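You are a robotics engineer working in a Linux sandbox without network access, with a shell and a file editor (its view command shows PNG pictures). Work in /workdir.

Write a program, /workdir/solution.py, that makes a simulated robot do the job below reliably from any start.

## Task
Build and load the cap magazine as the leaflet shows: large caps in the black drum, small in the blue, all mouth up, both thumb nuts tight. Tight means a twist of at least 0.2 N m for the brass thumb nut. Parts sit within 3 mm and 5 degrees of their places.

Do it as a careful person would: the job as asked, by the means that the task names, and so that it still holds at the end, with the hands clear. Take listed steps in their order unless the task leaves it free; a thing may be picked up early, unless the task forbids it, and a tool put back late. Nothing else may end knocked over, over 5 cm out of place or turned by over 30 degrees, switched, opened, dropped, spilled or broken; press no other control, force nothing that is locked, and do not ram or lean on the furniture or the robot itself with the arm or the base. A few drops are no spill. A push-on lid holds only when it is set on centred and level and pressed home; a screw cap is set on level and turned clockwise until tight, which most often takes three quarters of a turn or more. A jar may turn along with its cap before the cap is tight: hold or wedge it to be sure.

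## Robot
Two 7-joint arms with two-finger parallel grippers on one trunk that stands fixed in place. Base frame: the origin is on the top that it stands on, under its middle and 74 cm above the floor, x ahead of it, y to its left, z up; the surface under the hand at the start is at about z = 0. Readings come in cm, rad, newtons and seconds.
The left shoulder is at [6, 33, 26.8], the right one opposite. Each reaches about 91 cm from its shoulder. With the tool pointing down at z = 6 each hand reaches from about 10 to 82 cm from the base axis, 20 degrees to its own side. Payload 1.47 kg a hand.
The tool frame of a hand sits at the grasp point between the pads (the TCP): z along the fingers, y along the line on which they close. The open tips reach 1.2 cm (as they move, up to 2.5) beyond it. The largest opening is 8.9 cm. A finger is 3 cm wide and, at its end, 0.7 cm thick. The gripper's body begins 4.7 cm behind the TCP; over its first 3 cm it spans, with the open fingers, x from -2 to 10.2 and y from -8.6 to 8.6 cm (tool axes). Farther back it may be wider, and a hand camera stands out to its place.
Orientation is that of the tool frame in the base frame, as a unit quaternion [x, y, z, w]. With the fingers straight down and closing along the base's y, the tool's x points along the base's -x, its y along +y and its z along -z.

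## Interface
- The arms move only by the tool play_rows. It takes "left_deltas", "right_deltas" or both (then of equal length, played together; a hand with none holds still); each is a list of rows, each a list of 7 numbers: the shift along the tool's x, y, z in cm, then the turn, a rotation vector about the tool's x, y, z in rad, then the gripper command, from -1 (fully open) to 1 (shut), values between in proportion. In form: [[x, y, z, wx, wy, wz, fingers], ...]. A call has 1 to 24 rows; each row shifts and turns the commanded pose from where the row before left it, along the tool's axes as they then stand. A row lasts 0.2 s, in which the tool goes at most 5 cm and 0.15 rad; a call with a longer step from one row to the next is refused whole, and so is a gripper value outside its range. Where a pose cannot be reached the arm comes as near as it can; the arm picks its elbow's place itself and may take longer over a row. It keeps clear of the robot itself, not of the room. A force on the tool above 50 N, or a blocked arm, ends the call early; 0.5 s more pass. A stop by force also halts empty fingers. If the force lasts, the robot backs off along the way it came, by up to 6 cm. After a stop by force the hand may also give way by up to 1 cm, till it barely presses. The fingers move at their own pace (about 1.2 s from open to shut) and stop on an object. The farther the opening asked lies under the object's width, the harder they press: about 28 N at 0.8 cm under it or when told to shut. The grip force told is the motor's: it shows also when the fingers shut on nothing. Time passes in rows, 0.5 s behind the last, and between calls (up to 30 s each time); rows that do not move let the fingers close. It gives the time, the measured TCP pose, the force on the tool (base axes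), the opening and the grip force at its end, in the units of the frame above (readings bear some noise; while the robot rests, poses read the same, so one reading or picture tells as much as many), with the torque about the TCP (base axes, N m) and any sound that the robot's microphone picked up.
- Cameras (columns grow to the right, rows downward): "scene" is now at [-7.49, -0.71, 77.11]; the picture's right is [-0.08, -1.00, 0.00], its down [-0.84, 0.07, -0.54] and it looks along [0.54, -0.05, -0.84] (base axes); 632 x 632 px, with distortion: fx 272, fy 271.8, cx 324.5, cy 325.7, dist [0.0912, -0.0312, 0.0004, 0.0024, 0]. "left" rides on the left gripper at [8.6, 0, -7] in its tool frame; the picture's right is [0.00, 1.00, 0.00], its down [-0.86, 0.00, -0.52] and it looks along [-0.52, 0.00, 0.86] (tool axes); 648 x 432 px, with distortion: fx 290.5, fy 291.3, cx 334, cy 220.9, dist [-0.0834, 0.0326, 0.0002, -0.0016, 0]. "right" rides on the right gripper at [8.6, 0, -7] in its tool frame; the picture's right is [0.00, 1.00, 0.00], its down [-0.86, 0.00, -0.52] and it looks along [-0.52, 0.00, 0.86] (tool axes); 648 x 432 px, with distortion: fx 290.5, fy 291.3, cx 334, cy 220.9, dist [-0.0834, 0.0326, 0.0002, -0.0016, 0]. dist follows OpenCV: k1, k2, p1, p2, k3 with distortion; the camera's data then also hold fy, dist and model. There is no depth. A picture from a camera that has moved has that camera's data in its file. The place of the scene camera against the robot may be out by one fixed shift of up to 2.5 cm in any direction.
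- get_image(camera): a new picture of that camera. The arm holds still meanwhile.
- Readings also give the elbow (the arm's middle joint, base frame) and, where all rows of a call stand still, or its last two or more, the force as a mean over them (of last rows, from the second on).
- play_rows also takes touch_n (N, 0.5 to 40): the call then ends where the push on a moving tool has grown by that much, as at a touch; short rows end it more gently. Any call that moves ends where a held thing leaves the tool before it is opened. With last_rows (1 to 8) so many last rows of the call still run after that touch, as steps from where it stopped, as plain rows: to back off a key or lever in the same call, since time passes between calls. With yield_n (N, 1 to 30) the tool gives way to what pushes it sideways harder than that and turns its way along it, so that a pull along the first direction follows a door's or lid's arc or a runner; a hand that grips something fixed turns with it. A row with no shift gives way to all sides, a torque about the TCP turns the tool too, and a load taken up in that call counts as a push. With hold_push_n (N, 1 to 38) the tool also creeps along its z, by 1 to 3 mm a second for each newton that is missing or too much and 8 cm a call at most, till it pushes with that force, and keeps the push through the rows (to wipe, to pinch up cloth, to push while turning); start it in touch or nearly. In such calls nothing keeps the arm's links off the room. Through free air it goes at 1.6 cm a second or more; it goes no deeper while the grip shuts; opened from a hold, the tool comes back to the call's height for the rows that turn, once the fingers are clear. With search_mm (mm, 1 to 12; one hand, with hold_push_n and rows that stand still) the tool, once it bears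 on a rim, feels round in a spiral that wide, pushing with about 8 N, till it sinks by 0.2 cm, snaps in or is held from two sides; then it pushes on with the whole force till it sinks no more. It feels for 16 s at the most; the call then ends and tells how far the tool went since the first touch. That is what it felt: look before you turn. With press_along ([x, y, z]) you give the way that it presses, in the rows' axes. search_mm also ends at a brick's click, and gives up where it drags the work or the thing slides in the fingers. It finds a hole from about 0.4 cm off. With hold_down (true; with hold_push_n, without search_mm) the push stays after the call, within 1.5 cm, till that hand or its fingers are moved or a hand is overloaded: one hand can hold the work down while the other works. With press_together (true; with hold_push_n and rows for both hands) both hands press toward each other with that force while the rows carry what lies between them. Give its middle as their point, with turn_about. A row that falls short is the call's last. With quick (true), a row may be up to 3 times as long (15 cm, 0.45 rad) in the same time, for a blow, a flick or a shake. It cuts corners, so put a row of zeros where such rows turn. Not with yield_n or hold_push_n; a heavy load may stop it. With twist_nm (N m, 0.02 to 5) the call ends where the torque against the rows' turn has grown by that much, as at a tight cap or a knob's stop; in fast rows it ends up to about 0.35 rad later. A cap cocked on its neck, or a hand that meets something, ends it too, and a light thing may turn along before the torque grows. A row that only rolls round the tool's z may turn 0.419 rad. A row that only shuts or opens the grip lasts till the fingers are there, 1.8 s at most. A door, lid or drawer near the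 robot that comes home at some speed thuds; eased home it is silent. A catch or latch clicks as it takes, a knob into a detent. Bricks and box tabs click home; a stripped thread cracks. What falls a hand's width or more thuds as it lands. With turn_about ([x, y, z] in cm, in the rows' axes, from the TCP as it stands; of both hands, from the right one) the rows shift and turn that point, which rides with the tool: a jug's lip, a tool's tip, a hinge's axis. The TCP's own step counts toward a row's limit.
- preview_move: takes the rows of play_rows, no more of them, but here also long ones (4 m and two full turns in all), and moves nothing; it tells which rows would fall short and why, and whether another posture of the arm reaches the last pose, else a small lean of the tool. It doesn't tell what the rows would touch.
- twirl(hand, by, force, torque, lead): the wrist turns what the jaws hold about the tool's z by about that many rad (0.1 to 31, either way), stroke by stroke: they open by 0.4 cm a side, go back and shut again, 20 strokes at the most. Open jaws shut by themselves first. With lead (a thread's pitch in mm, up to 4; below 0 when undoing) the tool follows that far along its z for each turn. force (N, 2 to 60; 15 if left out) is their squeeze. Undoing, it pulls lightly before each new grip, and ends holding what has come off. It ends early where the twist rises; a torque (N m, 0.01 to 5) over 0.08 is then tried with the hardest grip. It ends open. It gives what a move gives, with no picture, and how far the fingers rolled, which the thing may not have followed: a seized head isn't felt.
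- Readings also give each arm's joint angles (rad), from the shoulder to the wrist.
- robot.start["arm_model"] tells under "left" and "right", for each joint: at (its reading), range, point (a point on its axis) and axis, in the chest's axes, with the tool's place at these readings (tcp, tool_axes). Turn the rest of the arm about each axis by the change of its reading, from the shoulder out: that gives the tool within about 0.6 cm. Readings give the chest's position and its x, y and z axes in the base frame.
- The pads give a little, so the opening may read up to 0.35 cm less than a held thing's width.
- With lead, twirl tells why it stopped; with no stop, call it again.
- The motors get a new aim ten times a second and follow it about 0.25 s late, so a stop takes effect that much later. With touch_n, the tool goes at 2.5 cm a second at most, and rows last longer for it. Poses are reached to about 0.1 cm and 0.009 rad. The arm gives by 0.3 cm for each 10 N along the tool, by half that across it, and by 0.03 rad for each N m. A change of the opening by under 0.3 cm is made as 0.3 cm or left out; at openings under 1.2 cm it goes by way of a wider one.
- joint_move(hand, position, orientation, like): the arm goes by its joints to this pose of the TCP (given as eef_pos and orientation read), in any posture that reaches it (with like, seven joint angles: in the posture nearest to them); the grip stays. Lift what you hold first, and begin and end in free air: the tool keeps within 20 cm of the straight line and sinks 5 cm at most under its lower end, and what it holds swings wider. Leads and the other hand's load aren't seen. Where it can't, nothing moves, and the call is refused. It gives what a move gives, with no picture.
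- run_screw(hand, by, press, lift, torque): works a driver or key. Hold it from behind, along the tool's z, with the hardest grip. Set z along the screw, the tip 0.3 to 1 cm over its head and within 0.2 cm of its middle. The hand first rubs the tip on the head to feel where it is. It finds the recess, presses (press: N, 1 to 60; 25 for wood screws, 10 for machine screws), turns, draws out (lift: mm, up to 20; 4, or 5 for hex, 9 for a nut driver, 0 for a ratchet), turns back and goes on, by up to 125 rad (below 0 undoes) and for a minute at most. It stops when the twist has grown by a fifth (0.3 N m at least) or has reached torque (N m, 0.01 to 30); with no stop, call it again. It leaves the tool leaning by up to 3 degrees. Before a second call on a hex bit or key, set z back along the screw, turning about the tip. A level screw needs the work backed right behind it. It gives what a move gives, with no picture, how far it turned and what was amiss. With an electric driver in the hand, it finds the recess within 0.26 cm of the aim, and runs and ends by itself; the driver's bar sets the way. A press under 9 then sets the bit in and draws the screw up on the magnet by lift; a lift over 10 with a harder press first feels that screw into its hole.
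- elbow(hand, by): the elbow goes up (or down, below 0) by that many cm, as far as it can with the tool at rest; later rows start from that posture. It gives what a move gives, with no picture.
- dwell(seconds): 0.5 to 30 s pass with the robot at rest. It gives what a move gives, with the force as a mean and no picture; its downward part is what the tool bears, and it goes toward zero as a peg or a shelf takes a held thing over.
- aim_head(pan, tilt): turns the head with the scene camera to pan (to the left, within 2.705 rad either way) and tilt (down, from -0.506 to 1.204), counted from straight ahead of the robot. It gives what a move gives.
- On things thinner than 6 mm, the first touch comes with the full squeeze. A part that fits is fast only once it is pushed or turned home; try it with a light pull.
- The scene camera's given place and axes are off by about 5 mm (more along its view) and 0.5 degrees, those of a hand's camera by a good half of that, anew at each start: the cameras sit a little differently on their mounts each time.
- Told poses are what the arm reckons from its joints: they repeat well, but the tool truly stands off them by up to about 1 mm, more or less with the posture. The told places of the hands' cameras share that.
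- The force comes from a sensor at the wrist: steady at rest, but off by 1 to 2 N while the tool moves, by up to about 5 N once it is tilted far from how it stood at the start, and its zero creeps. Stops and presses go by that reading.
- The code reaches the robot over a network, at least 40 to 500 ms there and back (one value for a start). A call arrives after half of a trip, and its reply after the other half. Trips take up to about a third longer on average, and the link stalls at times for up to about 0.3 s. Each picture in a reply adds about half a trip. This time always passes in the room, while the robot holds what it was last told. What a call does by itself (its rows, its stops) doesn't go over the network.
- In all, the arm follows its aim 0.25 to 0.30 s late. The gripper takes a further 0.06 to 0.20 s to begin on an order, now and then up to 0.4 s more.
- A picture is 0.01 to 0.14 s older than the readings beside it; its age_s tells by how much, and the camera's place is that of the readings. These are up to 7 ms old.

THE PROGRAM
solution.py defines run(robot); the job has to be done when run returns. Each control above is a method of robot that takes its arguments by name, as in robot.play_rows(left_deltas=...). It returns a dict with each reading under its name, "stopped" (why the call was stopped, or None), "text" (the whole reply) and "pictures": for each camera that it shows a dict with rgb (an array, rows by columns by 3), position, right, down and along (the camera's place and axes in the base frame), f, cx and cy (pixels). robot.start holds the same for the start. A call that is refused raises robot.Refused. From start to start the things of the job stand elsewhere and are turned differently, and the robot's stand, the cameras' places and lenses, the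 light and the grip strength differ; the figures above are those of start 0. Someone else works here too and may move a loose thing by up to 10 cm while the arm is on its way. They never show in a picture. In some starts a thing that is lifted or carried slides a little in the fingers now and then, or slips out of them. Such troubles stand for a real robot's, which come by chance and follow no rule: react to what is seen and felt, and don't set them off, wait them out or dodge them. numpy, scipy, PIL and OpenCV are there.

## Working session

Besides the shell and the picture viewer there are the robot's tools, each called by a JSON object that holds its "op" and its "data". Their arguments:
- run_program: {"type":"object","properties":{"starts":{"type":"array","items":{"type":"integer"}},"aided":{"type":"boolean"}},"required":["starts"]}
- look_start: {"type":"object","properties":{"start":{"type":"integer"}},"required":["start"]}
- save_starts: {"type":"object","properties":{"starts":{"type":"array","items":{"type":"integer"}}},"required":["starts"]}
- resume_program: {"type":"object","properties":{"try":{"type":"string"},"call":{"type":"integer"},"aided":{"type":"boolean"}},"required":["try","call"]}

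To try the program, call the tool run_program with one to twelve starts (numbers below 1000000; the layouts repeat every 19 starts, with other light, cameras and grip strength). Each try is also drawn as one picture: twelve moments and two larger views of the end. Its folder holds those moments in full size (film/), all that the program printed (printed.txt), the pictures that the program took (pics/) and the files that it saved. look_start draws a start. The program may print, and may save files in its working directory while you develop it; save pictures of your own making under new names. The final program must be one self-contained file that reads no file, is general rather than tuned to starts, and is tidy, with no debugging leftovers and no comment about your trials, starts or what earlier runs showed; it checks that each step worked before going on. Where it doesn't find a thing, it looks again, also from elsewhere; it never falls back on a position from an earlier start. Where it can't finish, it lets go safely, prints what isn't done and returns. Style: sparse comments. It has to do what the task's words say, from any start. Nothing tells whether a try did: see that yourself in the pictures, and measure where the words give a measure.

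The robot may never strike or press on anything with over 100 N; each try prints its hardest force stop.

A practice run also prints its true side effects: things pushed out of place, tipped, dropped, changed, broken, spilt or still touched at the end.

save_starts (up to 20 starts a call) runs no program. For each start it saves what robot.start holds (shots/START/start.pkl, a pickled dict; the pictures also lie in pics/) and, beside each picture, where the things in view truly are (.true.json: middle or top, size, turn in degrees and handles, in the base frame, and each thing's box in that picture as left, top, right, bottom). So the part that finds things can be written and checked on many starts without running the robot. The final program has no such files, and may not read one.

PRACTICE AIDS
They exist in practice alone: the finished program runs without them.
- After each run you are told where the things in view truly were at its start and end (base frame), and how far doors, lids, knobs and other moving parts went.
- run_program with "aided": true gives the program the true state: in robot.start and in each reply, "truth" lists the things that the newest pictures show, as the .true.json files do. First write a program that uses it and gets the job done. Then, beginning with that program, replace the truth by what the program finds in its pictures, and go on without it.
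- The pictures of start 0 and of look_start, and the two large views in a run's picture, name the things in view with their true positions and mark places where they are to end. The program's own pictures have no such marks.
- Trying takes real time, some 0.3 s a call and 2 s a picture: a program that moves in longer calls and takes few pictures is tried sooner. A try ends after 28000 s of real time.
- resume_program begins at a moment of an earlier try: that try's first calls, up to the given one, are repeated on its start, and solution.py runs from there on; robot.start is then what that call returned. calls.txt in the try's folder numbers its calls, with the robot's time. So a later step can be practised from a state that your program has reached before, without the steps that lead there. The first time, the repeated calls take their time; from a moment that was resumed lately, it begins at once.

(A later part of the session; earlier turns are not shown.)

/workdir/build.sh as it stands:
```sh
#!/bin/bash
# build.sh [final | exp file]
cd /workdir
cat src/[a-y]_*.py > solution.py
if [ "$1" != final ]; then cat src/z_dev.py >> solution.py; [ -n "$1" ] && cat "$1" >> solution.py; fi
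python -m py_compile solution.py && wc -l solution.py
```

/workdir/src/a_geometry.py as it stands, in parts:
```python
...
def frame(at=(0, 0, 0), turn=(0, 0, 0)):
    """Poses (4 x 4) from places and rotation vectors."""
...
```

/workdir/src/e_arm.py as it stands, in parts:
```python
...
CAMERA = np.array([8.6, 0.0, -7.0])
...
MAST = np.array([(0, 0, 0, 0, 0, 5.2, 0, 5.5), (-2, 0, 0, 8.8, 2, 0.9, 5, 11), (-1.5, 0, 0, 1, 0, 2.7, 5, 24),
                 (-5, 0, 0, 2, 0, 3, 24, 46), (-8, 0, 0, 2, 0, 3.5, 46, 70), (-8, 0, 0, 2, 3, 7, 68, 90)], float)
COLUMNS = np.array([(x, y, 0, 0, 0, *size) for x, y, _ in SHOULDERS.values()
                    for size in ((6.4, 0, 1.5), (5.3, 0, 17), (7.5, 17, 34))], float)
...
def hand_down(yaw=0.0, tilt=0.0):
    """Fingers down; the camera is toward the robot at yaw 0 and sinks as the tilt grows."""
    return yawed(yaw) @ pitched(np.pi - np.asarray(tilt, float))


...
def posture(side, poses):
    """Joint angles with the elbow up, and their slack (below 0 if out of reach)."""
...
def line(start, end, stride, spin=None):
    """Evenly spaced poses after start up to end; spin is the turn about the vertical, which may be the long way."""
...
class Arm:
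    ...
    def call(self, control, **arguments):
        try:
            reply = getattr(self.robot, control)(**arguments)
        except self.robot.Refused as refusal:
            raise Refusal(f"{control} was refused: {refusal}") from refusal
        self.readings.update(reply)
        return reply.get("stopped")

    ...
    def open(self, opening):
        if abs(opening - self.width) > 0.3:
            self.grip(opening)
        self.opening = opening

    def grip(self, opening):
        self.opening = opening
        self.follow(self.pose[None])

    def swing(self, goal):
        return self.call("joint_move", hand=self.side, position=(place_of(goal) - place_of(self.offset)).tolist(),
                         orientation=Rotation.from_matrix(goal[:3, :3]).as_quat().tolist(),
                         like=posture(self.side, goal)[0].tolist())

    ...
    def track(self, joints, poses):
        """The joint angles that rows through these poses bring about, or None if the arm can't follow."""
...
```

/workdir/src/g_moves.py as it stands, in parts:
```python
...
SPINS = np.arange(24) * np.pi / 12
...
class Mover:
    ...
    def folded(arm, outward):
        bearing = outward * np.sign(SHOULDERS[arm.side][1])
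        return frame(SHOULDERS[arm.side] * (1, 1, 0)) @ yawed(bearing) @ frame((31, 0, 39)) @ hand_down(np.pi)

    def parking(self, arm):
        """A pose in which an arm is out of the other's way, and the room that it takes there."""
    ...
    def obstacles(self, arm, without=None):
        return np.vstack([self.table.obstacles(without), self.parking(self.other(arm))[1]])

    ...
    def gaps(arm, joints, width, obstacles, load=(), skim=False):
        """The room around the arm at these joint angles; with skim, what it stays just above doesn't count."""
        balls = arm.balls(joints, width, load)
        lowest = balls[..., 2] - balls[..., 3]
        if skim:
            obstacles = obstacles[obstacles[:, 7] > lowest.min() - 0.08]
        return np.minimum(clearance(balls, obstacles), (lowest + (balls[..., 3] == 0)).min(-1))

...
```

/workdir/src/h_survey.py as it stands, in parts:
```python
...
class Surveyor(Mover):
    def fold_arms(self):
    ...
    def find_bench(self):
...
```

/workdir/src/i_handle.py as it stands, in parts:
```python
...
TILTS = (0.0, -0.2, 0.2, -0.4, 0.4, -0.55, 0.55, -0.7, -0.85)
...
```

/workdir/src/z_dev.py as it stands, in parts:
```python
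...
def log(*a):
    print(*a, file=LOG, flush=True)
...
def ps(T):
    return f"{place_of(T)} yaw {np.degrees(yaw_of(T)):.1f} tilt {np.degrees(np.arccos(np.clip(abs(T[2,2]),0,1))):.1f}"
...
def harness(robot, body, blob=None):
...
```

```bash
cd /workdir && grep -n "free place 1.57" runs/013_start13/log.txt | cut -c1-80; awk '/examine small cap \[45.39/{f=1} f{print; n++} n>28{exit}' runs/013_start13/log.txt | cut -c1-210
```

```text
26:  free place 1.5707963267948966 [53.07 18.98  0.  ] yaw -120.0 tilt 0.0
68:  free place 1.5707963267948966 [44.08 33.99  0.  ] yaw 120.0 tilt 0.0
152:  free place 1.5707963267948966 [53.07 18.98  0.  ] yaw -15.0 tilt 0.0
194:  free place 1.5707963267948966 [56.06 12.98  0.  ] yaw -120.0 tilt 0.0
252:  free place 1.5707963267948966 [53.07 18.98  0.  ] yaw -15.0 tilt 0.0
293:  free place 1.5707963267948966 [59.07 15.98  0.  ] yaw -105.0 tilt 0.0
339:  free place 1.5707963267948966 [56.07 15.98  0.  ] yaw -120.0 tilt 0.0
414:  free place 1.5707963267948966 [56.07 15.98  0.  ] yaw -120.0 tilt 0.0
433:  free place 1.5707963267948966 [59.07 15.98  0.  ] yaw -105.0 tilt 0.0
454:  free place 1.5707963267948966 [56.07 18.98  0.  ] yaw -105.0 tilt 0.0
503:  free place 1.5707963267948966 [53.07 18.98  0.  ] yaw -120.0 tilt 0.0
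559:  free place 1.5707963267948966 [20.07 16.02  0.  ] yaw 180.0 tilt 0.0
604:  free place 1.5707963267948966 [56.06 12.98  0.  ] yaw -30.0 tilt 0.0
628:  free place 1.5707963267948966 [56.06 12.98  0.  ] yaw -30.0 tilt 0.0
650:  free place 1.5707963267948966 [59.07 15.98  0.  ] yaw -105.0 tilt 0.0
669:  free place 1.5707963267948966 [47.08 33.99  0.  ] yaw 135.0 tilt 0.0
769:  free place 1.5707963267948966 [53.07 18.98  0.  ] yaw -15.0 tilt 0.0
  examine small cap [45.39 14.71  0.65] yaw -39.1 tilt 90.0 0.79 moved 0.02 TRUE small weld cap d=[-0.01 -0.   -0.05] dyaw 0.0 tilt 90
  plan small cap [46.01 14.2   0.65] ('left', np.float64(1.0), '[47.08 13.33  2.72] yaw 140.9 tilt 9.2', 'RESCUE 1.57 w 1.30')
[215] t=876.5 play_rows l n=2  [47.03 13.33  4.81] yaw 141.2 tilt 9.4 w=2.24 gf=0.0 F=[0.2, 0.4, 0.2] q=[0.5, 0.3, -0.0, 2.1, -0.1, 0.8, -0.2]  
[216] t=878.5 play_rows l n=5 {'touch_n': 5} [47.05 13.4   2.7 ] yaw 140.6 tilt 9.0 w=2.24 gf=0.1 F=[-0.1, 0.1, 0.2] q=[0.5, 0.4, -0.0, 2.2, -0.0, 0.8, -0.2]  
[217] t=880.0 play_rows l n=1  [47.04 13.4   2.71] yaw 140.6 tilt 9.0 w=1.29 gf=15.7 F=[-0.3, 0.2, 0.6] q=[0.5, 0.4, -0.0, 2.2, -0.0, 0.8, -0.2]  
[218] t=881.5 play_rows l n=3  [46.96 13.42  6.9 ] yaw 140.6 tilt 9.0 w=1.29 gf=15.8 F=[-0.1, 0.3, -0.2] q=[0.5, 0.3, 0.0, 2.1, -0.0, 0.9, -0.2]  
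  free place 1.5707963267948966 [56.07 15.98  0.  ] yaw -120.0 tilt 0.0
[219] t=883.2 play_rows l n=2  [47.02 13.41  8.43] yaw 140.6 tilt 9.0 w=1.29 gf=15.4 F=[-0.1, 0.3, 0.0] q=[0.5, 0.3, 0.0, 2.1, -0.0, 0.9, -0.2]  
[220] joint_move REFUSED it found no way there; nothing moved
[221] joint_move REFUSED it found no way there; nothing moved
[222] t=885.4 play_rows l n=2  [47.09 13.41 11.42] yaw 140.6 tilt 9.0 w=1.29 gf=15.7 F=[0.0, -0.1, 0.1] q=[0.5, 0.2, 0.0, 2.1, -0.0, 1.0, -0.2]  
[223] joint_move REFUSED it found no way there; nothing moved
[224] t=891.5 play_rows l n=23  [56.98 17.75  6.33] yaw 59.9 tilt 81.3 w=1.29 gf=15.8 F=[-0.2, 1.0, -0.1] q=[-0.3, 1.2, 0.2, 1.2, 0.8, 1.8, -2.4]  
[225] t=893.7 play_rows l n=3 {'touch_n': 4} [56.97 17.81  4.13] yaw 60.0 tilt 81.0 w=1.29 gf=15.1 F=[-0.4, 0.7, 0.1] q=[-0.3, 1.2, 0.2, 1.2, 0.8, 1.8, -2.4] STOP stopped in row 3 (left hand): the force on the 
[226] t=895.2 play_rows l n=1  [56.97 17.79  4.14] yaw 60.1 tilt 80.7 w=2.24 gf=0.1 F=[-0.4, 0.9, 0.5] q=[-0.3, 1.2, 0.2, 1.2, 0.8, 1.8, -2.4]  
[227] t=897.0 play_rows l n=4  [57.02 17.78  8.87] yaw 60.1 tilt 80.7 w=2.24 gf=0.1 F=[0.1, 1.1, 0.4] q=[-0.3, 1.1, 0.2, 1.2, 0.8, 1.8, -2.4]  
[228] picture left
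  absorb: [0, 0, 1, 2, 2, 0, 6] odd [('small cap', [47.6, 7.7, 0.6], 0.0, np.float64(0.3)), ('small cap', [51.1, -3.2, 2.1], 0.0, 0.41), ('small cap', [56.5, 15.6, 0.6], 0.0, 0.75)] unseen 0
  plan small cap [51.08 -3.23  2.05] None
  plan small cap [56.52 15.59  0.65] ('left', np.float64(1.4), '[57.15 14.36  2.72] yaw 116.9 tilt 9.2', 'RESCUE 1.57 w 1.30')
[229] t=904.4 play_rows l n=20  [57.1  14.45  6.83] yaw 116.7 tilt 9.2 w=2.24 gf=0.1 F=[-0.3, 0.0, 0.4] q=[0.6, 0.5, -0.3, 1.8, 0.1, 1.0, -0.8]  
[230] picture left
  absorb: [0, 0, 1, 2, 2, 0, 6] odd [('small cap', [47.6, 7.7, 0.6], 0.0, np.float64(0.3)), ('small cap', [51.1, -3.2, 2.1], 0.0, 0.41)] unseen 0
  examine small cap [56.8  15.35  0.  ] yaw -0.0 tilt 0.0 0.72 moved 1.15 TRUE small weld cap d=[-0.4   0.35 -0.  ] dyaw 0.0 tilt 33
  plan small cap [56.8  15.35  0.8 ] ('left', np.float64(0.27), '[56.8  15.35  3.16] yaw -165.0 tilt 0.0', '')
[231] t=908.7 joint_move l n=0  [56.75 15.38  7.38] yaw -165.1 tilt 0.3 w=2.24 gf=0.1 F=[0.1, 0.5, -0.1] q=[0.3, 0.4, -0.0, 2.0, 0.0, 0.8, 0.6]  
[232] picture left
  absorb: [0, 0, 1, 2, 2, 0, 6] odd [('small cap', [47.6, 7.7, 0.6], 0.0, np.float64(0.3)), ('small cap', [51.1, -3.2, 2.1], 0.0, 0.41)] unseen 0
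  examine small cap [56.91 15.5   0.  ] yaw -0.0 tilt 0.0 0.7 moved 0.19 TRUE small weld cap d=[-0.51  0.2  -0.  ] dyaw 0.0 tilt 33
```

View /workdir/runs/013_start13/film.png

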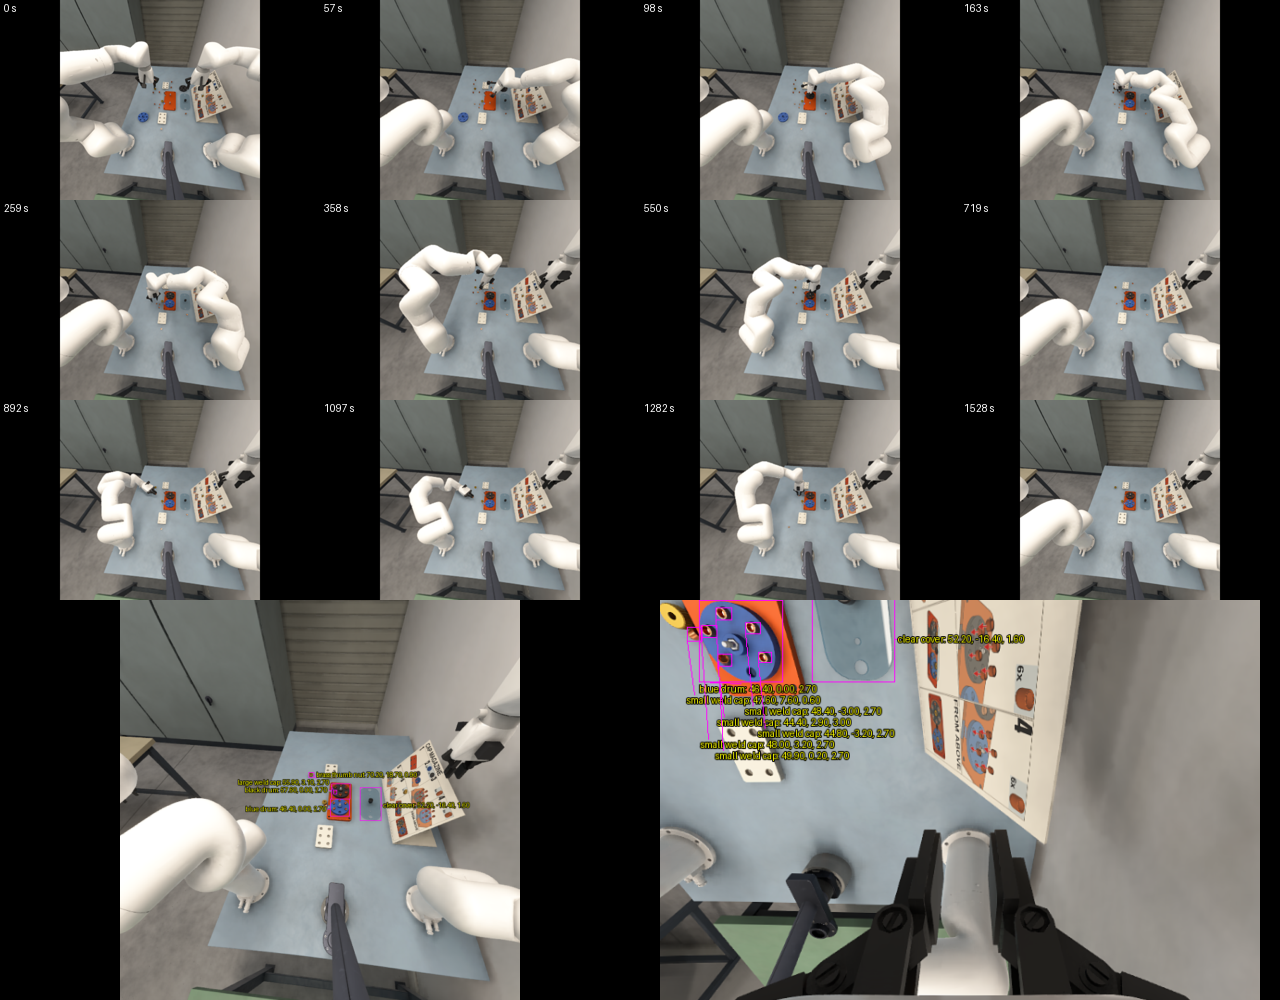

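```bash
cd /workdir && grep -A9 "free place 1.57" runs/013_start13/log.txt | grep -E "free place|touch_n" | sed -E 's/play_rows//; s/w=.*F=/F=/; s/q=\[[^]]*\]//; s/STOP stopped in row//' | cut -c1-150; grep -c REFUSED runs/013_start13/log.txt; grep -c joint_move runs/013_start13/log.txt; grep -B3 -A1 "fell short" runs/013_start13/log.txt | cut -c1-420 | head -16;  grep -B1 -A12 "held small" runs/013_start13/log.txt | tail -48 | cut -c1-200 | grep -v plan
```

```text
  free place 1.5707963267948966 [53.07 18.98  0.  ] yaw -120.0 tilt 0.0
[20] t=468.7  l n=3 {'touch_n': 4} [54.05 20.82  4.04] yaw 59.9 tilt 80.4 F=[0.6, 0.6, -0.2]   3 (left hand): the force on the tool changed by as much
  free place 1.5707963267948966 [44.08 33.99  0.  ] yaw 120.0 tilt 0.0
[46] t=522.2  l n=3 {'touch_n': 4} [45.04 32.37  4.05] yaw -60.1 tilt 80.3 F=[-1.0, 1.3, 2.0]   3 (left hand): the force on the tool changed by as muc
  free place 1.5707963267948966 [53.07 18.98  0.  ] yaw -15.0 tilt 0.0
[99] t=624.6  r n=3 {'touch_n': 4} [51.13 19.54  4.16] yaw 164.9 tilt 80.8 F=[0.5, -0.9, 2.2]   3 (right hand): the force on the tool changed by as mu
  free place 1.5707963267948966 [56.06 12.98  0.  ] yaw -120.0 tilt 0.0
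[124] t=686.3  l n=3 {'touch_n': 4} [57.02 14.75  4.09] yaw 60.6 tilt 80.7 F=[-0.2, 0.5, 0.1]   3 (left hand): the force on the tool changed by as muc
  free place 1.5707963267948966 [53.07 18.98  0.  ] yaw -15.0 tilt 0.0
[164] t=769.2  r n=3 {'touch_n': 4} [51.06 19.48  4.15] yaw 165.0 tilt 80.7 F=[0.0, 0.6, 1.0]   3 (right hand): the force on the tool changed by as mu
  free place 1.5707963267948966 [59.07 15.98  0.  ] yaw -105.0 tilt 0.0
[192] t=831.7  l n=3 {'touch_n': 4} [59.56 17.9   4.1 ] yaw 75.2 tilt 80.6 F=[-0.4, 1.0, 1.4]   3 (left hand): the force on the tool changed by as muc
  free place 1.5707963267948966 [56.07 15.98  0.  ] yaw -120.0 tilt 0.0
[225] t=893.7  l n=3 {'touch_n': 4} [56.97 17.81  4.13] yaw 60.0 tilt 81.0 F=[-0.4, 0.7, 0.1]   3 (left hand): the force on the tool changed by as muc
  free place 1.5707963267948966 [56.07 15.98  0.  ] yaw -120.0 tilt 0.0
[265] t=971.5  l n=3 {'touch_n': 4} [57.09 17.84  4.11] yaw 59.6 tilt 80.8 F=[-0.1, 0.9, 0.5]   3 (left hand): the force on the tool changed by as muc
  free place 1.5707963267948966 [59.07 15.98  0.  ] yaw -105.0 tilt 0.0
[276] t=995.5  l n=3 {'touch_n': 4} [59.58 17.99  4.13] yaw 74.9 tilt 80.8 F=[0.5, 0.5, 1.0]   3 (left hand): the force on the tool changed by as much
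  free place 1.5707963267948966 [56.07 18.98  0.  ] yaw -105.0 tilt 0.0
[291] t=1032.4  l n=3 {'touch_n': 4} [56.48 21.08  4.11] yaw 75.0 tilt 80.8 F=[0.0, 1.1, 0.5]   3 (left hand): the force on the tool changed by as muc
  free place 1.5707963267948966 [53.07 18.98  0.  ] yaw -120.0 tilt 0.0
[318] t=1097.1  l n=3 {'touch_n': 4} [53.99 20.84  4.09] yaw 59.8 tilt 80.8 F=[-0.6, 0.9, 1.7]   3 (left hand): the force on the tool changed by as mu
  free place 1.5707963267948966 [20.07 16.02  0.  ] yaw 180.0 tilt 0.0
[356] t=1176.0  r n=3 {'touch_n': 4} [22.3  15.98  4.1 ] yaw -0.2 tilt 80.5 F=[0.4, -0.1, -0.3]   3 (right hand): the force on the tool changed by as 
  free place 1.5707963267948966 [56.06 12.98  0.  ] yaw -30.0 tilt 0.0
  free place 0.0 [56.87 15.96  0.65] yaw 178.9 tilt 89.9
[388] t=1228.1  r n=3 {'touch_n': 4} [54.88 15.98  4.39] yaw -1.0 tilt 9.3 F=[0.2, -0.1, 0.1]   
[389] t=1230.9  r n=8 {'touch_n': 3} [54.88 16.03  2.78] yaw -0.7 tilt 9.3 F=[0.3, -0.6, 0.2]   8 (right hand): the force on the tool changed by as mu
  free place 1.5707963267948966 [56.06 12.98  0.  ] yaw -30.0 tilt 0.0
[401] t=1259.8  r n=3 {'touch_n': 4} [54.33 14.03  4.13] yaw 149.9 tilt 80.5 F=[0.4, -0.7, 1.0]   3 (right hand): the force on the tool changed by as 
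  free place 1.5707963267948966 [59.07 15.98  0.  ] yaw -105.0 tilt 0.0
[417] t=1298.7  l n=3 {'touch_n': 4} [59.57 18.04  4.14] yaw 75.0 tilt 81.1 F=[0.0, 0.7, 0.1]   3 (left hand): the force on the tool changed by as muc
  free place 1.5707963267948966 [47.08 33.99  0.  ] yaw 135.0 tilt 0.0
[429] t=1326.5  l n=3 {'touch_n': 4} [48.5  32.53  4.1 ] yaw -45.0 tilt 80.8 F=[-1.2, 0.3, 1.1]   3 (left hand): the force on the tool changed by as m
  free place 1.5707963267948966 [53.07 18.98  0.  ] yaw -15.0 tilt 0.0
[495] t=1449.2  r n=3 {'touch_n': 4} [51.08 19.5   4.17] yaw 164.9 tilt 80.8 F=[-1.0, -0.7, 1.6]   3 (right hand): the force on the tool changed by as
12
70
[448] t=1358.6 play_rows l n=8  [48.11  3.04 38.97] yaw -119.7 tilt 0.6 w=2.21 gf=0.2 F=[0.1, 0.1, 0.1] q=[0.4, 0.2, 0.3, 1.4, -0.1, 1.6, 1.7]  
[449] t=1361.6 joint_move l n=0  [19.92 60.68 39.02] yaw -117.1 tilt 0.3 w=2.21 gf=0.0 F=[0.0, 0.5, -0.1] q=[-1.1, -0.5, -0.0, 2.1, -0.0, 1.6, -0.0]  
[450] t=1366.0 play_rows r n=16  [20.38 17.68  7.62] yaw -89.4 tilt 9.1 w=2.24 gf=0.0 F=[0.0, -0.5, 0.5] q=[0.8, 0.6, 0.6, 1.8, -0.4, 1.1, 0.0]  {'right hand out of reach, approached as far as the arm can': 'row 15 (row 15: the arm would meet the other arm; short by 1.5 cm and 0.035 rad)'}
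  TROUBLE in go: the arm fell short
  plan small cap [19.98 17.53  0.65] ('right', np.float64(8.04), '[19.9  18.9   2.72] yaw -86.9 tilt 9.2', 'RESCUE 1.57 w 1.30')
--
[466] t=1395.0 play_rows r n=2  [44.76 -3.11 13.57] yaw -149.9 tilt 22.5 w=2.21 gf=0.0 F=[0.0, -0.3, 0.1] q=[0.4, 0.5, 0.3, 1.6, -0.1, 1.4, 0.2]  
[467] joint_move REFUSED it found no way there; nothing moved
[468] t=1398.6 play_rows r n=11  [20.82 18.2   7.09] yaw -89.1 tilt 9.7 w=2.21 gf=0.0 F=[-0.3, -0.6, -0.1] q=[0.8, 0.6, 0.6, 1.8, -0.4, 1.1, -0.0]  {'right hand out of reach, approached as far as the arm can': 'row 10 (row 10: the arm would meet the other arm; short by 1.1 cm and 0.035 rad)'}
  TROUBLE in go: the arm fell short
  plan small cap [19.98 17.53  0.65] ('right', np.float64(8.03), '[19.9  18.9   2.72] yaw -86.9 tilt 9.2', 'RESCUE 1.57 w 1.30')
  plan small cap [47.63  7.67  0.65] None
[469] t=1400.7 play_rows r n=2  [20.83 18.18  7.12] yaw -89.1 tilt 9.7 w=2.21 gf=0.0 F=[0.0, -0.4, 0.5] q=[0.8, 0.6, 0.6, 1.8, -0.4, 1.1, -0.0]  {'right hand out of reach, approached as far as the arm can': 'row 1 (row 1: the arm would meet the other arm; short by 1.1 cm and 0.035 rad)'}
  TROUBLE in go: the arm fell short
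  plan small cap [19.98 17.53  0.65] ('right', np.float64(11.03), '[20.12 17.53  3.05] yaw -176.9 tilt 22.9', 'RESCUE 0.00 w 1.60')
[377] t=1210.8 joint_move r n=0  [50.16 19.16  6.79] yaw -1.8 tilt 9.2 w=2.21 gf=0.1 F=[0.2, -0.2, 0.2] q=[0.9, 0.8, 0.0, 1.3, -0.2, 0.9, -2.1]  
[378] picture right
--
[442] picture left
  held small cap fit shift [0. 0. 0.] 0.0 TRUE small weld cap d=[-0.08  0.03 -0.03] dyaw 0.0 tilt 0
[443] t=1348.8 play_rows l n=2 {'touch_n': 5} [48.11  3.16  6.37] yaw -120.3 tilt 0.1 w=1.29 gf=16.0 F=[0.1, 0.1, -0.3] q=[0.3, 0.4, 0.3, 2.0, -0.2, 0.7, 1.8]  
[444] t=1350.5 play_rows l n=4 {'touch_n': 5} [48.23  3.13  5.41] yaw -119.7 tilt 0.7 w=1.29 gf=16.0 F=[-0.4, 0.2, 0.8] q=[0.4, 0.4, 0.3, 2.0, -0.2, 0.7, 1.8]  
[445] t=1352.0 play_rows l n=1  [48.24  3.13  5.42] yaw -119.7 tilt 0.6 w=2.21 gf=0.1 F=[0.1, 0.1, 0.8] q=[0.4, 0.4, 0.3, 2.0, -0.2, 0.7, 1.8]  
[446] t=1353.8 play_rows l n=4  [48.19  3.19 10.12] yaw -119.7 tilt 0.6 w=2.21 gf=0.0 F=[0.2, 0.2, -0.1] q=[0.3, 0.3, 0.3, 2.0, -0.1, 0.8, 1.8]  
[447] picture left
  confirm True ['TRUE small weld cap d=[-0.05 -0.01  0.  ] dyaw 0.0 tilt 0'] []
=== fill small cap [44.65 -3.13  1.9 ] yaw -120.1 tilt 0.0
[448] t=1358.6 play_rows l n=8  [48.11  3.04 38.97] yaw -119.7 tilt 0.6 w=2.21 gf=0.2 F=[0.1, 0.1, 0.1] q=[0.4, 0.2, 0.3, 1.4, -0.1, 1.6, 1.7]  
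[449] t=1361.6 joint_move l n=0  [19.92 60.68 39.02] yaw -117.1 tilt 0.3 w=2.21 gf=0.0 F=[0.0, 0.5, -0.1] q=[-1.1, -0.5, -0.0, 2.1, -0.0, 1.6, -0.0]  
--
[458] picture right
  held small cap fit shift [0. 0. 0.] 0.0 TRUE small weld cap d=[0.07 0.04 0.08] dyaw 0.0 tilt 3
[459] t=1386.6 play_rows r n=2 {'touch_n': 5} [44.79 -3.18  6.67] yaw -149.9 tilt 22.9 w=1.29 gf=16.1 F=[0.2, -0.4, -0.3] q=[0.4, 0.6, 0.3, 1.7, -0.1, 1.3, 0.2]  
[460] t=1388.3 play_rows r n=4 {'touch_n': 5} [44.74 -3.14  5.86] yaw -150.0 tilt 22.8 w=1.29 gf=16.2 F=[0.0, -1.1, 0.4] q=[0.4, 0.6, 0.3, 1.7, -0.1, 1.3, 0.2]  
[461] t=1389.6 play_rows r n=1  [44.71 -3.14  5.86] yaw -149.9 tilt 22.3 w=2.21 gf=0.0 F=[0.2, -0.1, 0.3] q=[0.4, 0.6, 0.3, 1.7, -0.1, 1.2, 0.2]  
[462] t=1391.3 play_rows r n=4  [44.69 -3.16 10.55] yaw -149.9 tilt 22.4 w=2.21 gf=0.0 F=[-0.1, -0.2, -0.2] q=[0.4, 0.5, 0.3, 1.7, -0.1, 1.3, 0.2]  
[463] picture right
  confirm True ['TRUE small weld cap d=[ 0.05 -0.07  0.  ] dyaw 0.0 tilt 0'] []
=== fill small cap [44.65  3.11  1.9 ] yaw 119.9 tilt 0.0
[464] joint_move REFUSED it found no way there; nothing moved
[465] joint_move REFUSED it found no way there; nothing moved
[466] t=1395.0 play_rows r n=2  [44.76 -3.11 13.57] yaw -149.9 tilt 22.5 w=2.21 gf=0.0 F=[0.0, -0.3, 0.1] q=[0.4, 0.5, 0.3, 1.6, -0.1, 1.4, 0.2]  
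--
[508] picture right
  held small cap fit shift [0. 0. 0.] 0.0 TRUE small weld cap d=[-0.15  0.35  0.02] dyaw 0.0 tilt 17
[509] t=1479.5 play_rows r n=2 {'touch_n': 5} [44.72  3.18  6.37] yaw 119.7 tilt 0.3 w=1.29 gf=16.5 F=[-0.4, 0.0, -0.1] q=[0.8, 0.4, -0.0, 2.0, 0.0, 0.7, 1.8]  
[510] t=1481.3 play_rows r n=4 {'touch_n': 5} [44.74  3.1   5.92] yaw 119.7 tilt 0.6 w=1.29 gf=16.4 F=[-0.2, -1.1, 0.4] q=[0.8, 0.4, -0.0, 2.0, 0.0, 0.7, 1.8] STOP stopped in row 4 (right hand): the f
[511] t=1498.8 play_rows r n=1 {'hold_push_n': 8, 'search_mm': 4} [44.7   2.35  5.45] yaw 121.4 tilt 0.3 w=1.29 gf=16.4 F=[0.8, 0.1, 6.6] q=[0.8, 0.4, -0.0, 2.0, 0.0, 0.7, 1.7]  {'the right tool went 
[512] t=1500.5 play_rows r n=1  [44.67  2.35  5.46] yaw 121.4 tilt 0.3 w=2.21 gf=0.1 F=[-0.1, -0.3, -0.2] q=[0.8, 0.4, -0.0, 2.0, 0.0, 0.7, 1.7]  
[513] t=1502.2 play_rows r n=4  [44.52  2.14  9.61] yaw 121.4 tilt 0.2 w=2.21 gf=0.1 F=[-0.1, -0.4, -0.2] q=[0.8, 0.3, -0.0, 2.0, 0.0, 0.8, 1.8]  
[514] picture right
[515] t=1507.9 joint_move r n=0  [45.61 -0.13 12.19] yaw -74.8 tilt 20.2 w=2.21 gf=0.0 F=[0.0, -0.2, -0.2] q=[0.5, 0.2, 0.1, 2.1, 0.5, 0.7, -1.6]  
[516] picture right
[517] t=1513.3 joint_move r n=0  [41.55  3.95 12.19] yaw 164.8 tilt 20.2 w=2.21 gf=0.0 F=[-0.1, -0.1, -0.2] q=[0.9, 0.2, -0.0, 2.2, -0.5, 0.7, 1.5]  
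[518] picture right
  confirm False ['TRUE small weld cap d=[-0.25 -0.21  0.3 ] dyaw 0.0 tilt 39'] []
```

```bash
cd /workdir && ls runs/013_start13/film/ && python - <<'EOF'
import cv2,glob,numpy as np
fs=sorted(glob.glob('/workdir/runs/013_start13/film/*.png')); ims=[]
for i in (2,3,4,5,8,9):
    im=cv2.imread(fs[i]); h,w=im.shape[:2]; c=im[int(h*.28):int(h*.62),int(w*.25):int(w*.65)]; ims.append(cv2.resize(c,(600,510),interpolation=cv2.INTER_CUBIC))
cv2.imwrite('/workdir/tmp/a.png',np.vstack([np.hstack(ims[:3]),np.hstack(ims[3:])]))
EOF
```

```text
00_0s.png
01_57s.png
02_98s.png
03_163s.png
04_259s.png
05_358s.png
06_550s.png
07_719s.png
08_892s.png
09_1097s.png
10_1282s.png
11_1528s.png
```

View /workdir/tmp/a.png

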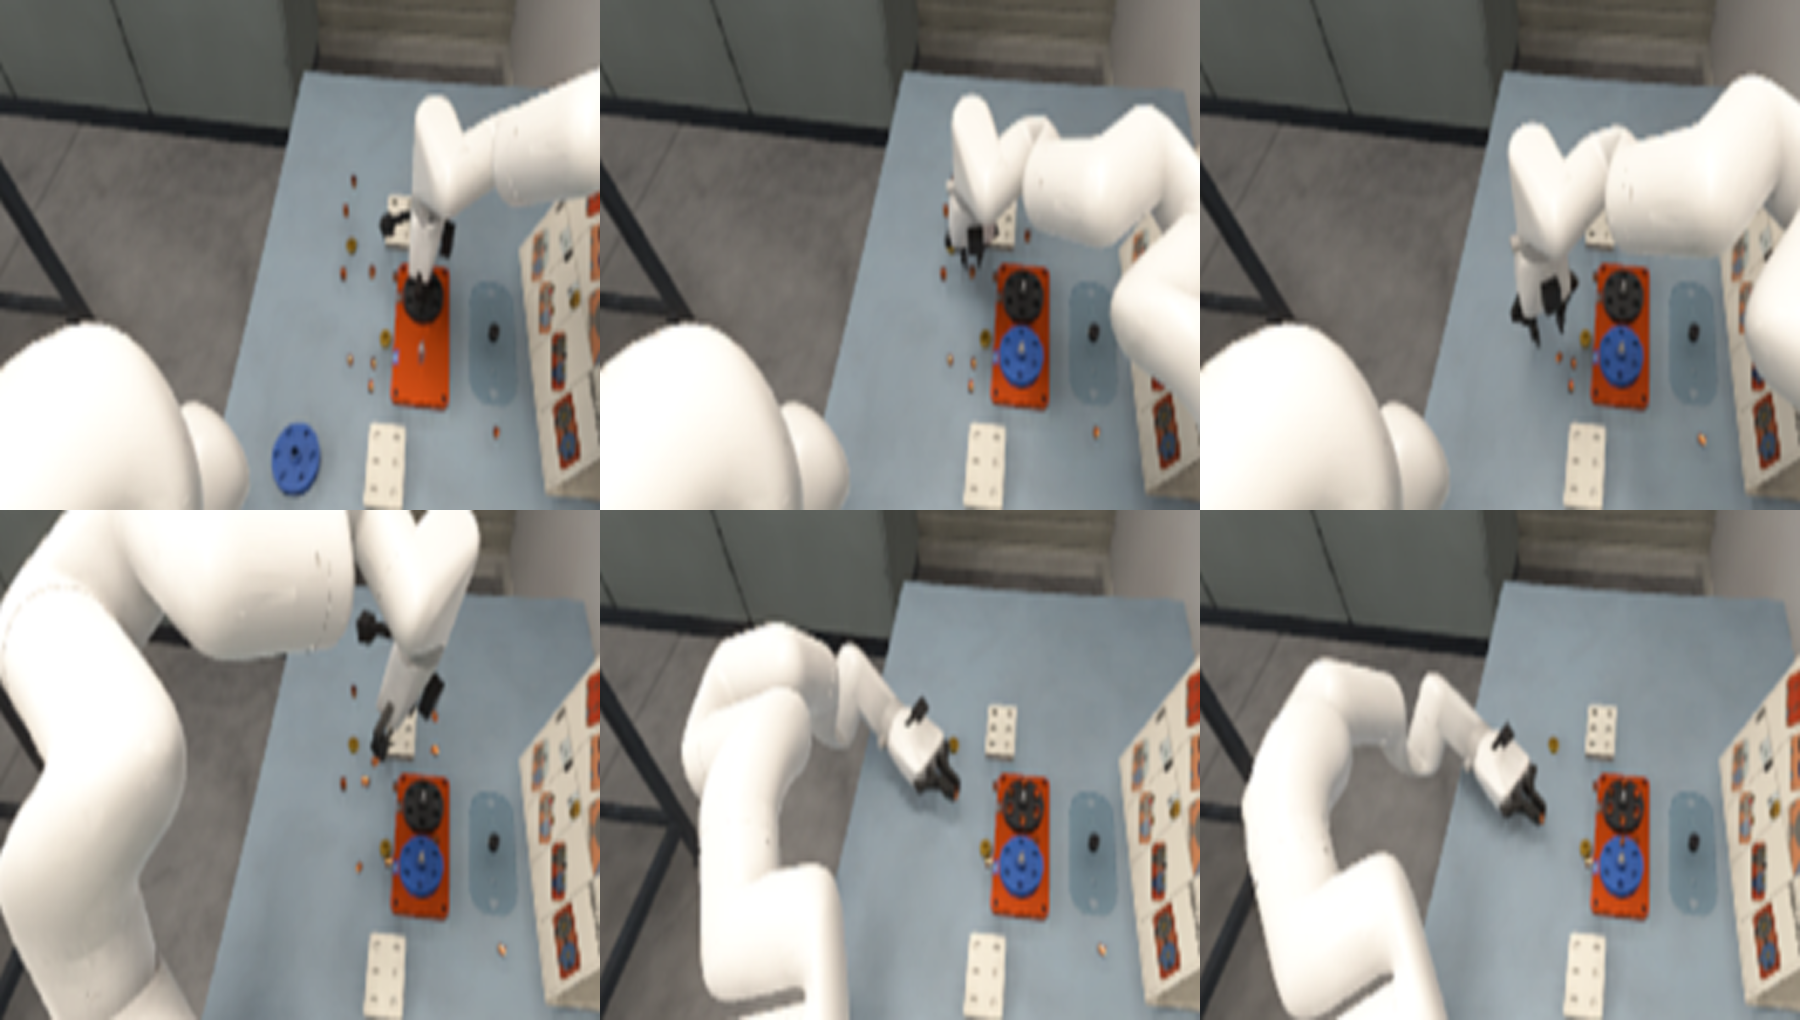

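```bash
cd /workdir; grep -h "would meet\|out of reach" runs/*/log.txt | sed -E 's/gf=.*q=/q=/' | cut -c1-330 | head; cat > tmp/e_hand.py <<'EOF'
def body(job):
    R = job.robot; L, Rt = job.arms
    job.fold_arms(); job.table = job.find_bench()
    target = np.array([42., 5., 36.]); best = None
    for tilt in (-2.1, -1.9, -1.7, -1.5):
        P = frame(target) @ hand_down(SPINS, tilt) @ frame(-CAMERA - 27 * np.array([-0.52, 0, 0.86]))
        sl = posture('right', P)[1]; sl[P[:, 1, 3] > -8] = -9
        if sl.max() > .5: best = P[sl.argmax()]; break
    log('cam pose', ps(best))
    L.swing(frame((42, 5, 24)) @ hand_down(np.pi)); Rt.swing(best)
    out = []
    L.grip(2.2)
    for yaw in (np.pi, np.pi / 2, 0.8, 0.0, 4.2):
        L.swing(frame((42, 5, 24)) @ hand_down(yaw)); R.dwell(seconds=0.6)
        Rt.call('get_image', camera='right'); out.append((L.pose, L.joints))
    pickle.dump(out, open('hand.pkl', 'wb'))
    job.fold_arms()
    probes = []
    rng = np.random.default_rng(1)
    for arm, other in ((Rt, L), (L, Rt)):
        sgn = 1 if arm is Rt else -1
        other.swing(job.parking(other)[0]); arm.swing(frame((30, 0, 20)) @ hand_down(-sgn * 2.2))
        ob = job.obstacles(arm); n = 0
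        while n < 70:
            P = frame((rng.uniform(-2, 26), sgn * rng.uniform(-20, 34), rng.choice([3.3, 7.5]))) @ hand_down(rng.uniform(0, 2 * np.pi), rng.choice(TILTS))
            if posture(arm.side, P)[1] < 0: continue
            path = arm.track(arm.joints, line(arm.pose, P, 1.2))
            if path is None: continue
            g = job.gaps(arm, path, 2.2, np.vstack([MAST, COLUMNS[3:] if sgn < 0 else COLUMNS[:3], job.parking(other)[1]]))
            if g.min() < -1 or g[-1] > g.min() + .01: continue
            arm.opening = arm.width
            rows = arm.rows(line(arm.pose, P, 4.5)[-1:] if len(line(arm.pose, P, 4.5)) > 24 else line(arm.pose, P, 4.5))
            try: r = R.r.preview_move(**{arm.side + '_deltas': rows})
            except R.Refused as e: log('refused', e); n += 1; continue
            probes.append((arm.side, P, path, other.joints, r['text'], len(rows))); n += 1
        arm.swing(job.folded(arm, 0.0)); other.swing(job.folded(other, 0.0))
    pickle.dump(probes, open('probes.pkl', 'wb'))
    job.active = None
def run(robot):
    harness(robot, body)
EOF
./build.sh tmp/e_hand.py
```

```text
[83] t=147.6 play_rows r n=3  [34.93 -8.77 59.61] yaw -74.5 tilt 0.3 w=8.87 q=[0.5, 0.3, 0.3, 0.5, -0.1, 2.4, -1.1]  {'right hand out of reach, approached as far as the arm can': 'row 3 (row 3: the arm is stretched; short by 0.9 cm and 0.0 rad)'}
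[85] t=150.8 play_rows r n=3  [34.87 -8.81 59.67] yaw -74.5 tilt 0.3 w=8.87 q=[0.6, 0.3, 0.3, 0.4, -0.1, 2.4, -1.1]  {'right hand out of reach, approached as far as the arm can': 'row 1 (row 1: the arm is stretched; short by 1.3 cm and 0.0 rad)'}
[87] t=154.1 play_rows r n=3  [34.78 -8.82 59.74] yaw -74.9 tilt 0.2 w=8.87 q=[0.6, 0.3, 0.3, 0.4, -0.1, 2.4, -1.1]  {'right hand out of reach, approached as far as the arm can': 'row 1 (row 1: the arm is stretched; short by 1.3 cm and 0.0 rad)'}
[89] t=156.9 play_rows r n=3  [34.77 -8.82 59.73] yaw -74.9 tilt 0.2 w=8.87 q=[0.6, 0.3, 0.3, 0.4, -0.1, 2.4, -1.1]  {'right hand out of reach, approached as far as the arm can': 'row 1 (row 1: the arm is stretched; short by 1.4 cm and 0.0 rad)'}
[91] t=160.5 play_rows r n=3  [34.7  -8.86 59.81] yaw -74.8 tilt 0.3 w=8.87 q=[0.6, 0.3, 0.3, 0.4, -0.1, 2.4, -1.1]  {'right hand out of reach, approached as far as the arm can': 'row 1 (row 1: the arm is stretched; short by 1.4 cm and 0.0 rad)'}
[93] t=164.4 play_rows r n=3  [34.71 -8.85 59.81] yaw -74.8 tilt 0.3 w=8.87 q=[0.6, 0.3, 0.3, 0.4, -0.1, 2.4, -1.1]  {'right hand out of reach, approached as far as the arm can': 'row 1 (row 1: the arm is stretched; short by 1.4 cm and 0.0 rad)'}
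[95] t=167.9 play_rows r n=3  [34.68 -8.83 59.89] yaw -74.8 tilt 0.6 w=8.87 q=[0.6, 0.3, 0.3, 0.4, -0.1, 2.4, -1.1]  {'right hand out of reach, approached as far as the arm can': 'row 1 (row 1: the arm is stretched; short by 1.3 cm and 0.0 rad)'}
[97] t=171.1 play_rows r n=3  [34.69 -8.83 59.87] yaw -74.8 tilt 0.6 w=8.87 q=[0.6, 0.3, 0.3, 0.4, -0.1, 2.4, -1.1]  {'right hand out of reach, approached as far as the arm can': 'row 1 (row 1: the arm is stretched; short by 1.4 cm and 0.0 rad)'}
[99] t=174.1 play_rows r n=3  [34.59 -8.96 59.94] yaw -74.9 tilt 0.6 w=8.87 q=[0.6, 0.3, 0.3, 0.5, -0.1, 2.4, -1.1]  {'right hand out of reach, approached as far as the arm can': 'row 1 (row 1: the arm is stretched; short by 1.4 cm and 0.0 rad)'}
[101] t=177.3 play_rows r n=3  [34.59 -8.94 59.95] yaw -74.8 tilt 0.7 w=8.87 q=[0.6, 0.3, 0.3, 0.5, -0.1, 2.4, -1.1]  {'right hand out of reach, approached as far as the arm can': 'row 1 (row 1: the arm is stretched; short by 1.4 cm and 0.0 rad)'}
1772 solution.py
```

{"op": "run_program", "data": {"starts": [5], "aided": true}}

```text
start 5: the program ran to its end; ended at 80 s after 171 calls; force stops 0; side effects: none; picture: runs/014_start5/film.png
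truly, at the start (base frame, cm): black drum middle [49.6, 14.7, 1.3], turned 93.0 degrees; large weld cap middle [36.3, 16.1, 1.0], turned 28.0 degrees; large weld cap middle [33.0, 28.7, 1.0], turned -63.0 degrees; large weld cap middle [26.5, 1.4, 1.0], turned -176.0 degrees; large weld cap middle [29.7, 32.8, 1.0], turned 15.0 degrees; large weld cap middle [23.9, -13.2, 1.0], turned 81.0 degrees; large weld cap middle [18.3, -4.2, 1.0], turned -144.0 degrees; blue drum middle [52.7, -27.1, 1.3], turned 104.0 degrees; small weld cap middle [22.8, 6.2, 0.8], turned 137.0 degrees; small weld cap middle [21.5, -22.1, 0.8], turned -112.0 degrees; small weld cap middle [19.0, -26.0, 0.8], turned 160.0 degrees; clear cover middle [50.5, -4.1, 1.6], turned -79.0 degrees; brass thumb nut middle [37.3, 37.3, 0.9], turned -74.0 degrees; brass thumb nut middle [40.8, 14.6, 0.9], turned -137.0 degrees; large cap holder middle [28.5, 19.5, 0.8], turned -90.0 degrees; small cap holder middle [28.5, -25.5, 0.7], turned -90.0 degrees
truly, at the end (base frame, cm): black drum middle [49.6, 14.7, 1.3], turned 93.0 degrees; large weld cap middle [36.3, 16.1, 1.0], turned 28.0 degrees; large weld cap middle [33.0, 28.7, 1.0], turned -63.0 degrees; large weld cap middle [26.5, 1.4, 1.0], turned -176.0 degrees; large weld cap middle [29.7, 32.8, 1.0], turned 15.0 degrees; large weld cap middle [23.9, -13.2, 1.0], turned 81.0 degrees; large weld cap middle [18.3, -4.2, 1.0], turned -144.0 degrees; blue drum middle [52.7, -27.1, 1.3], turned 104.0 degrees; small weld cap middle [22.8, 6.2, 0.8], turned 137.0 degrees; small weld cap middle [14.8, -16.2, 0.8], turned -42.0 degrees; small weld cap middle [20.6, -11.4, 0.8], turned 52.0 degrees; small weld cap middle [21.5, -22.1, 0.8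], turned -112.0 degrees; small weld cap middle [19.0, -26.0, 0.8], turned 160.0 degrees; small weld cap middle [13.3, -5.9, 0.8], turned 20.0 degrees; clear cover middle [50.5, -4.1, 1.6], turned -79.0 degrees; brass thumb nut middle [37.3, 37.3, 0.9], turned -74.0 degrees
Not mounted: all parts. Last trouble: .
t 80.0 troubles []
```

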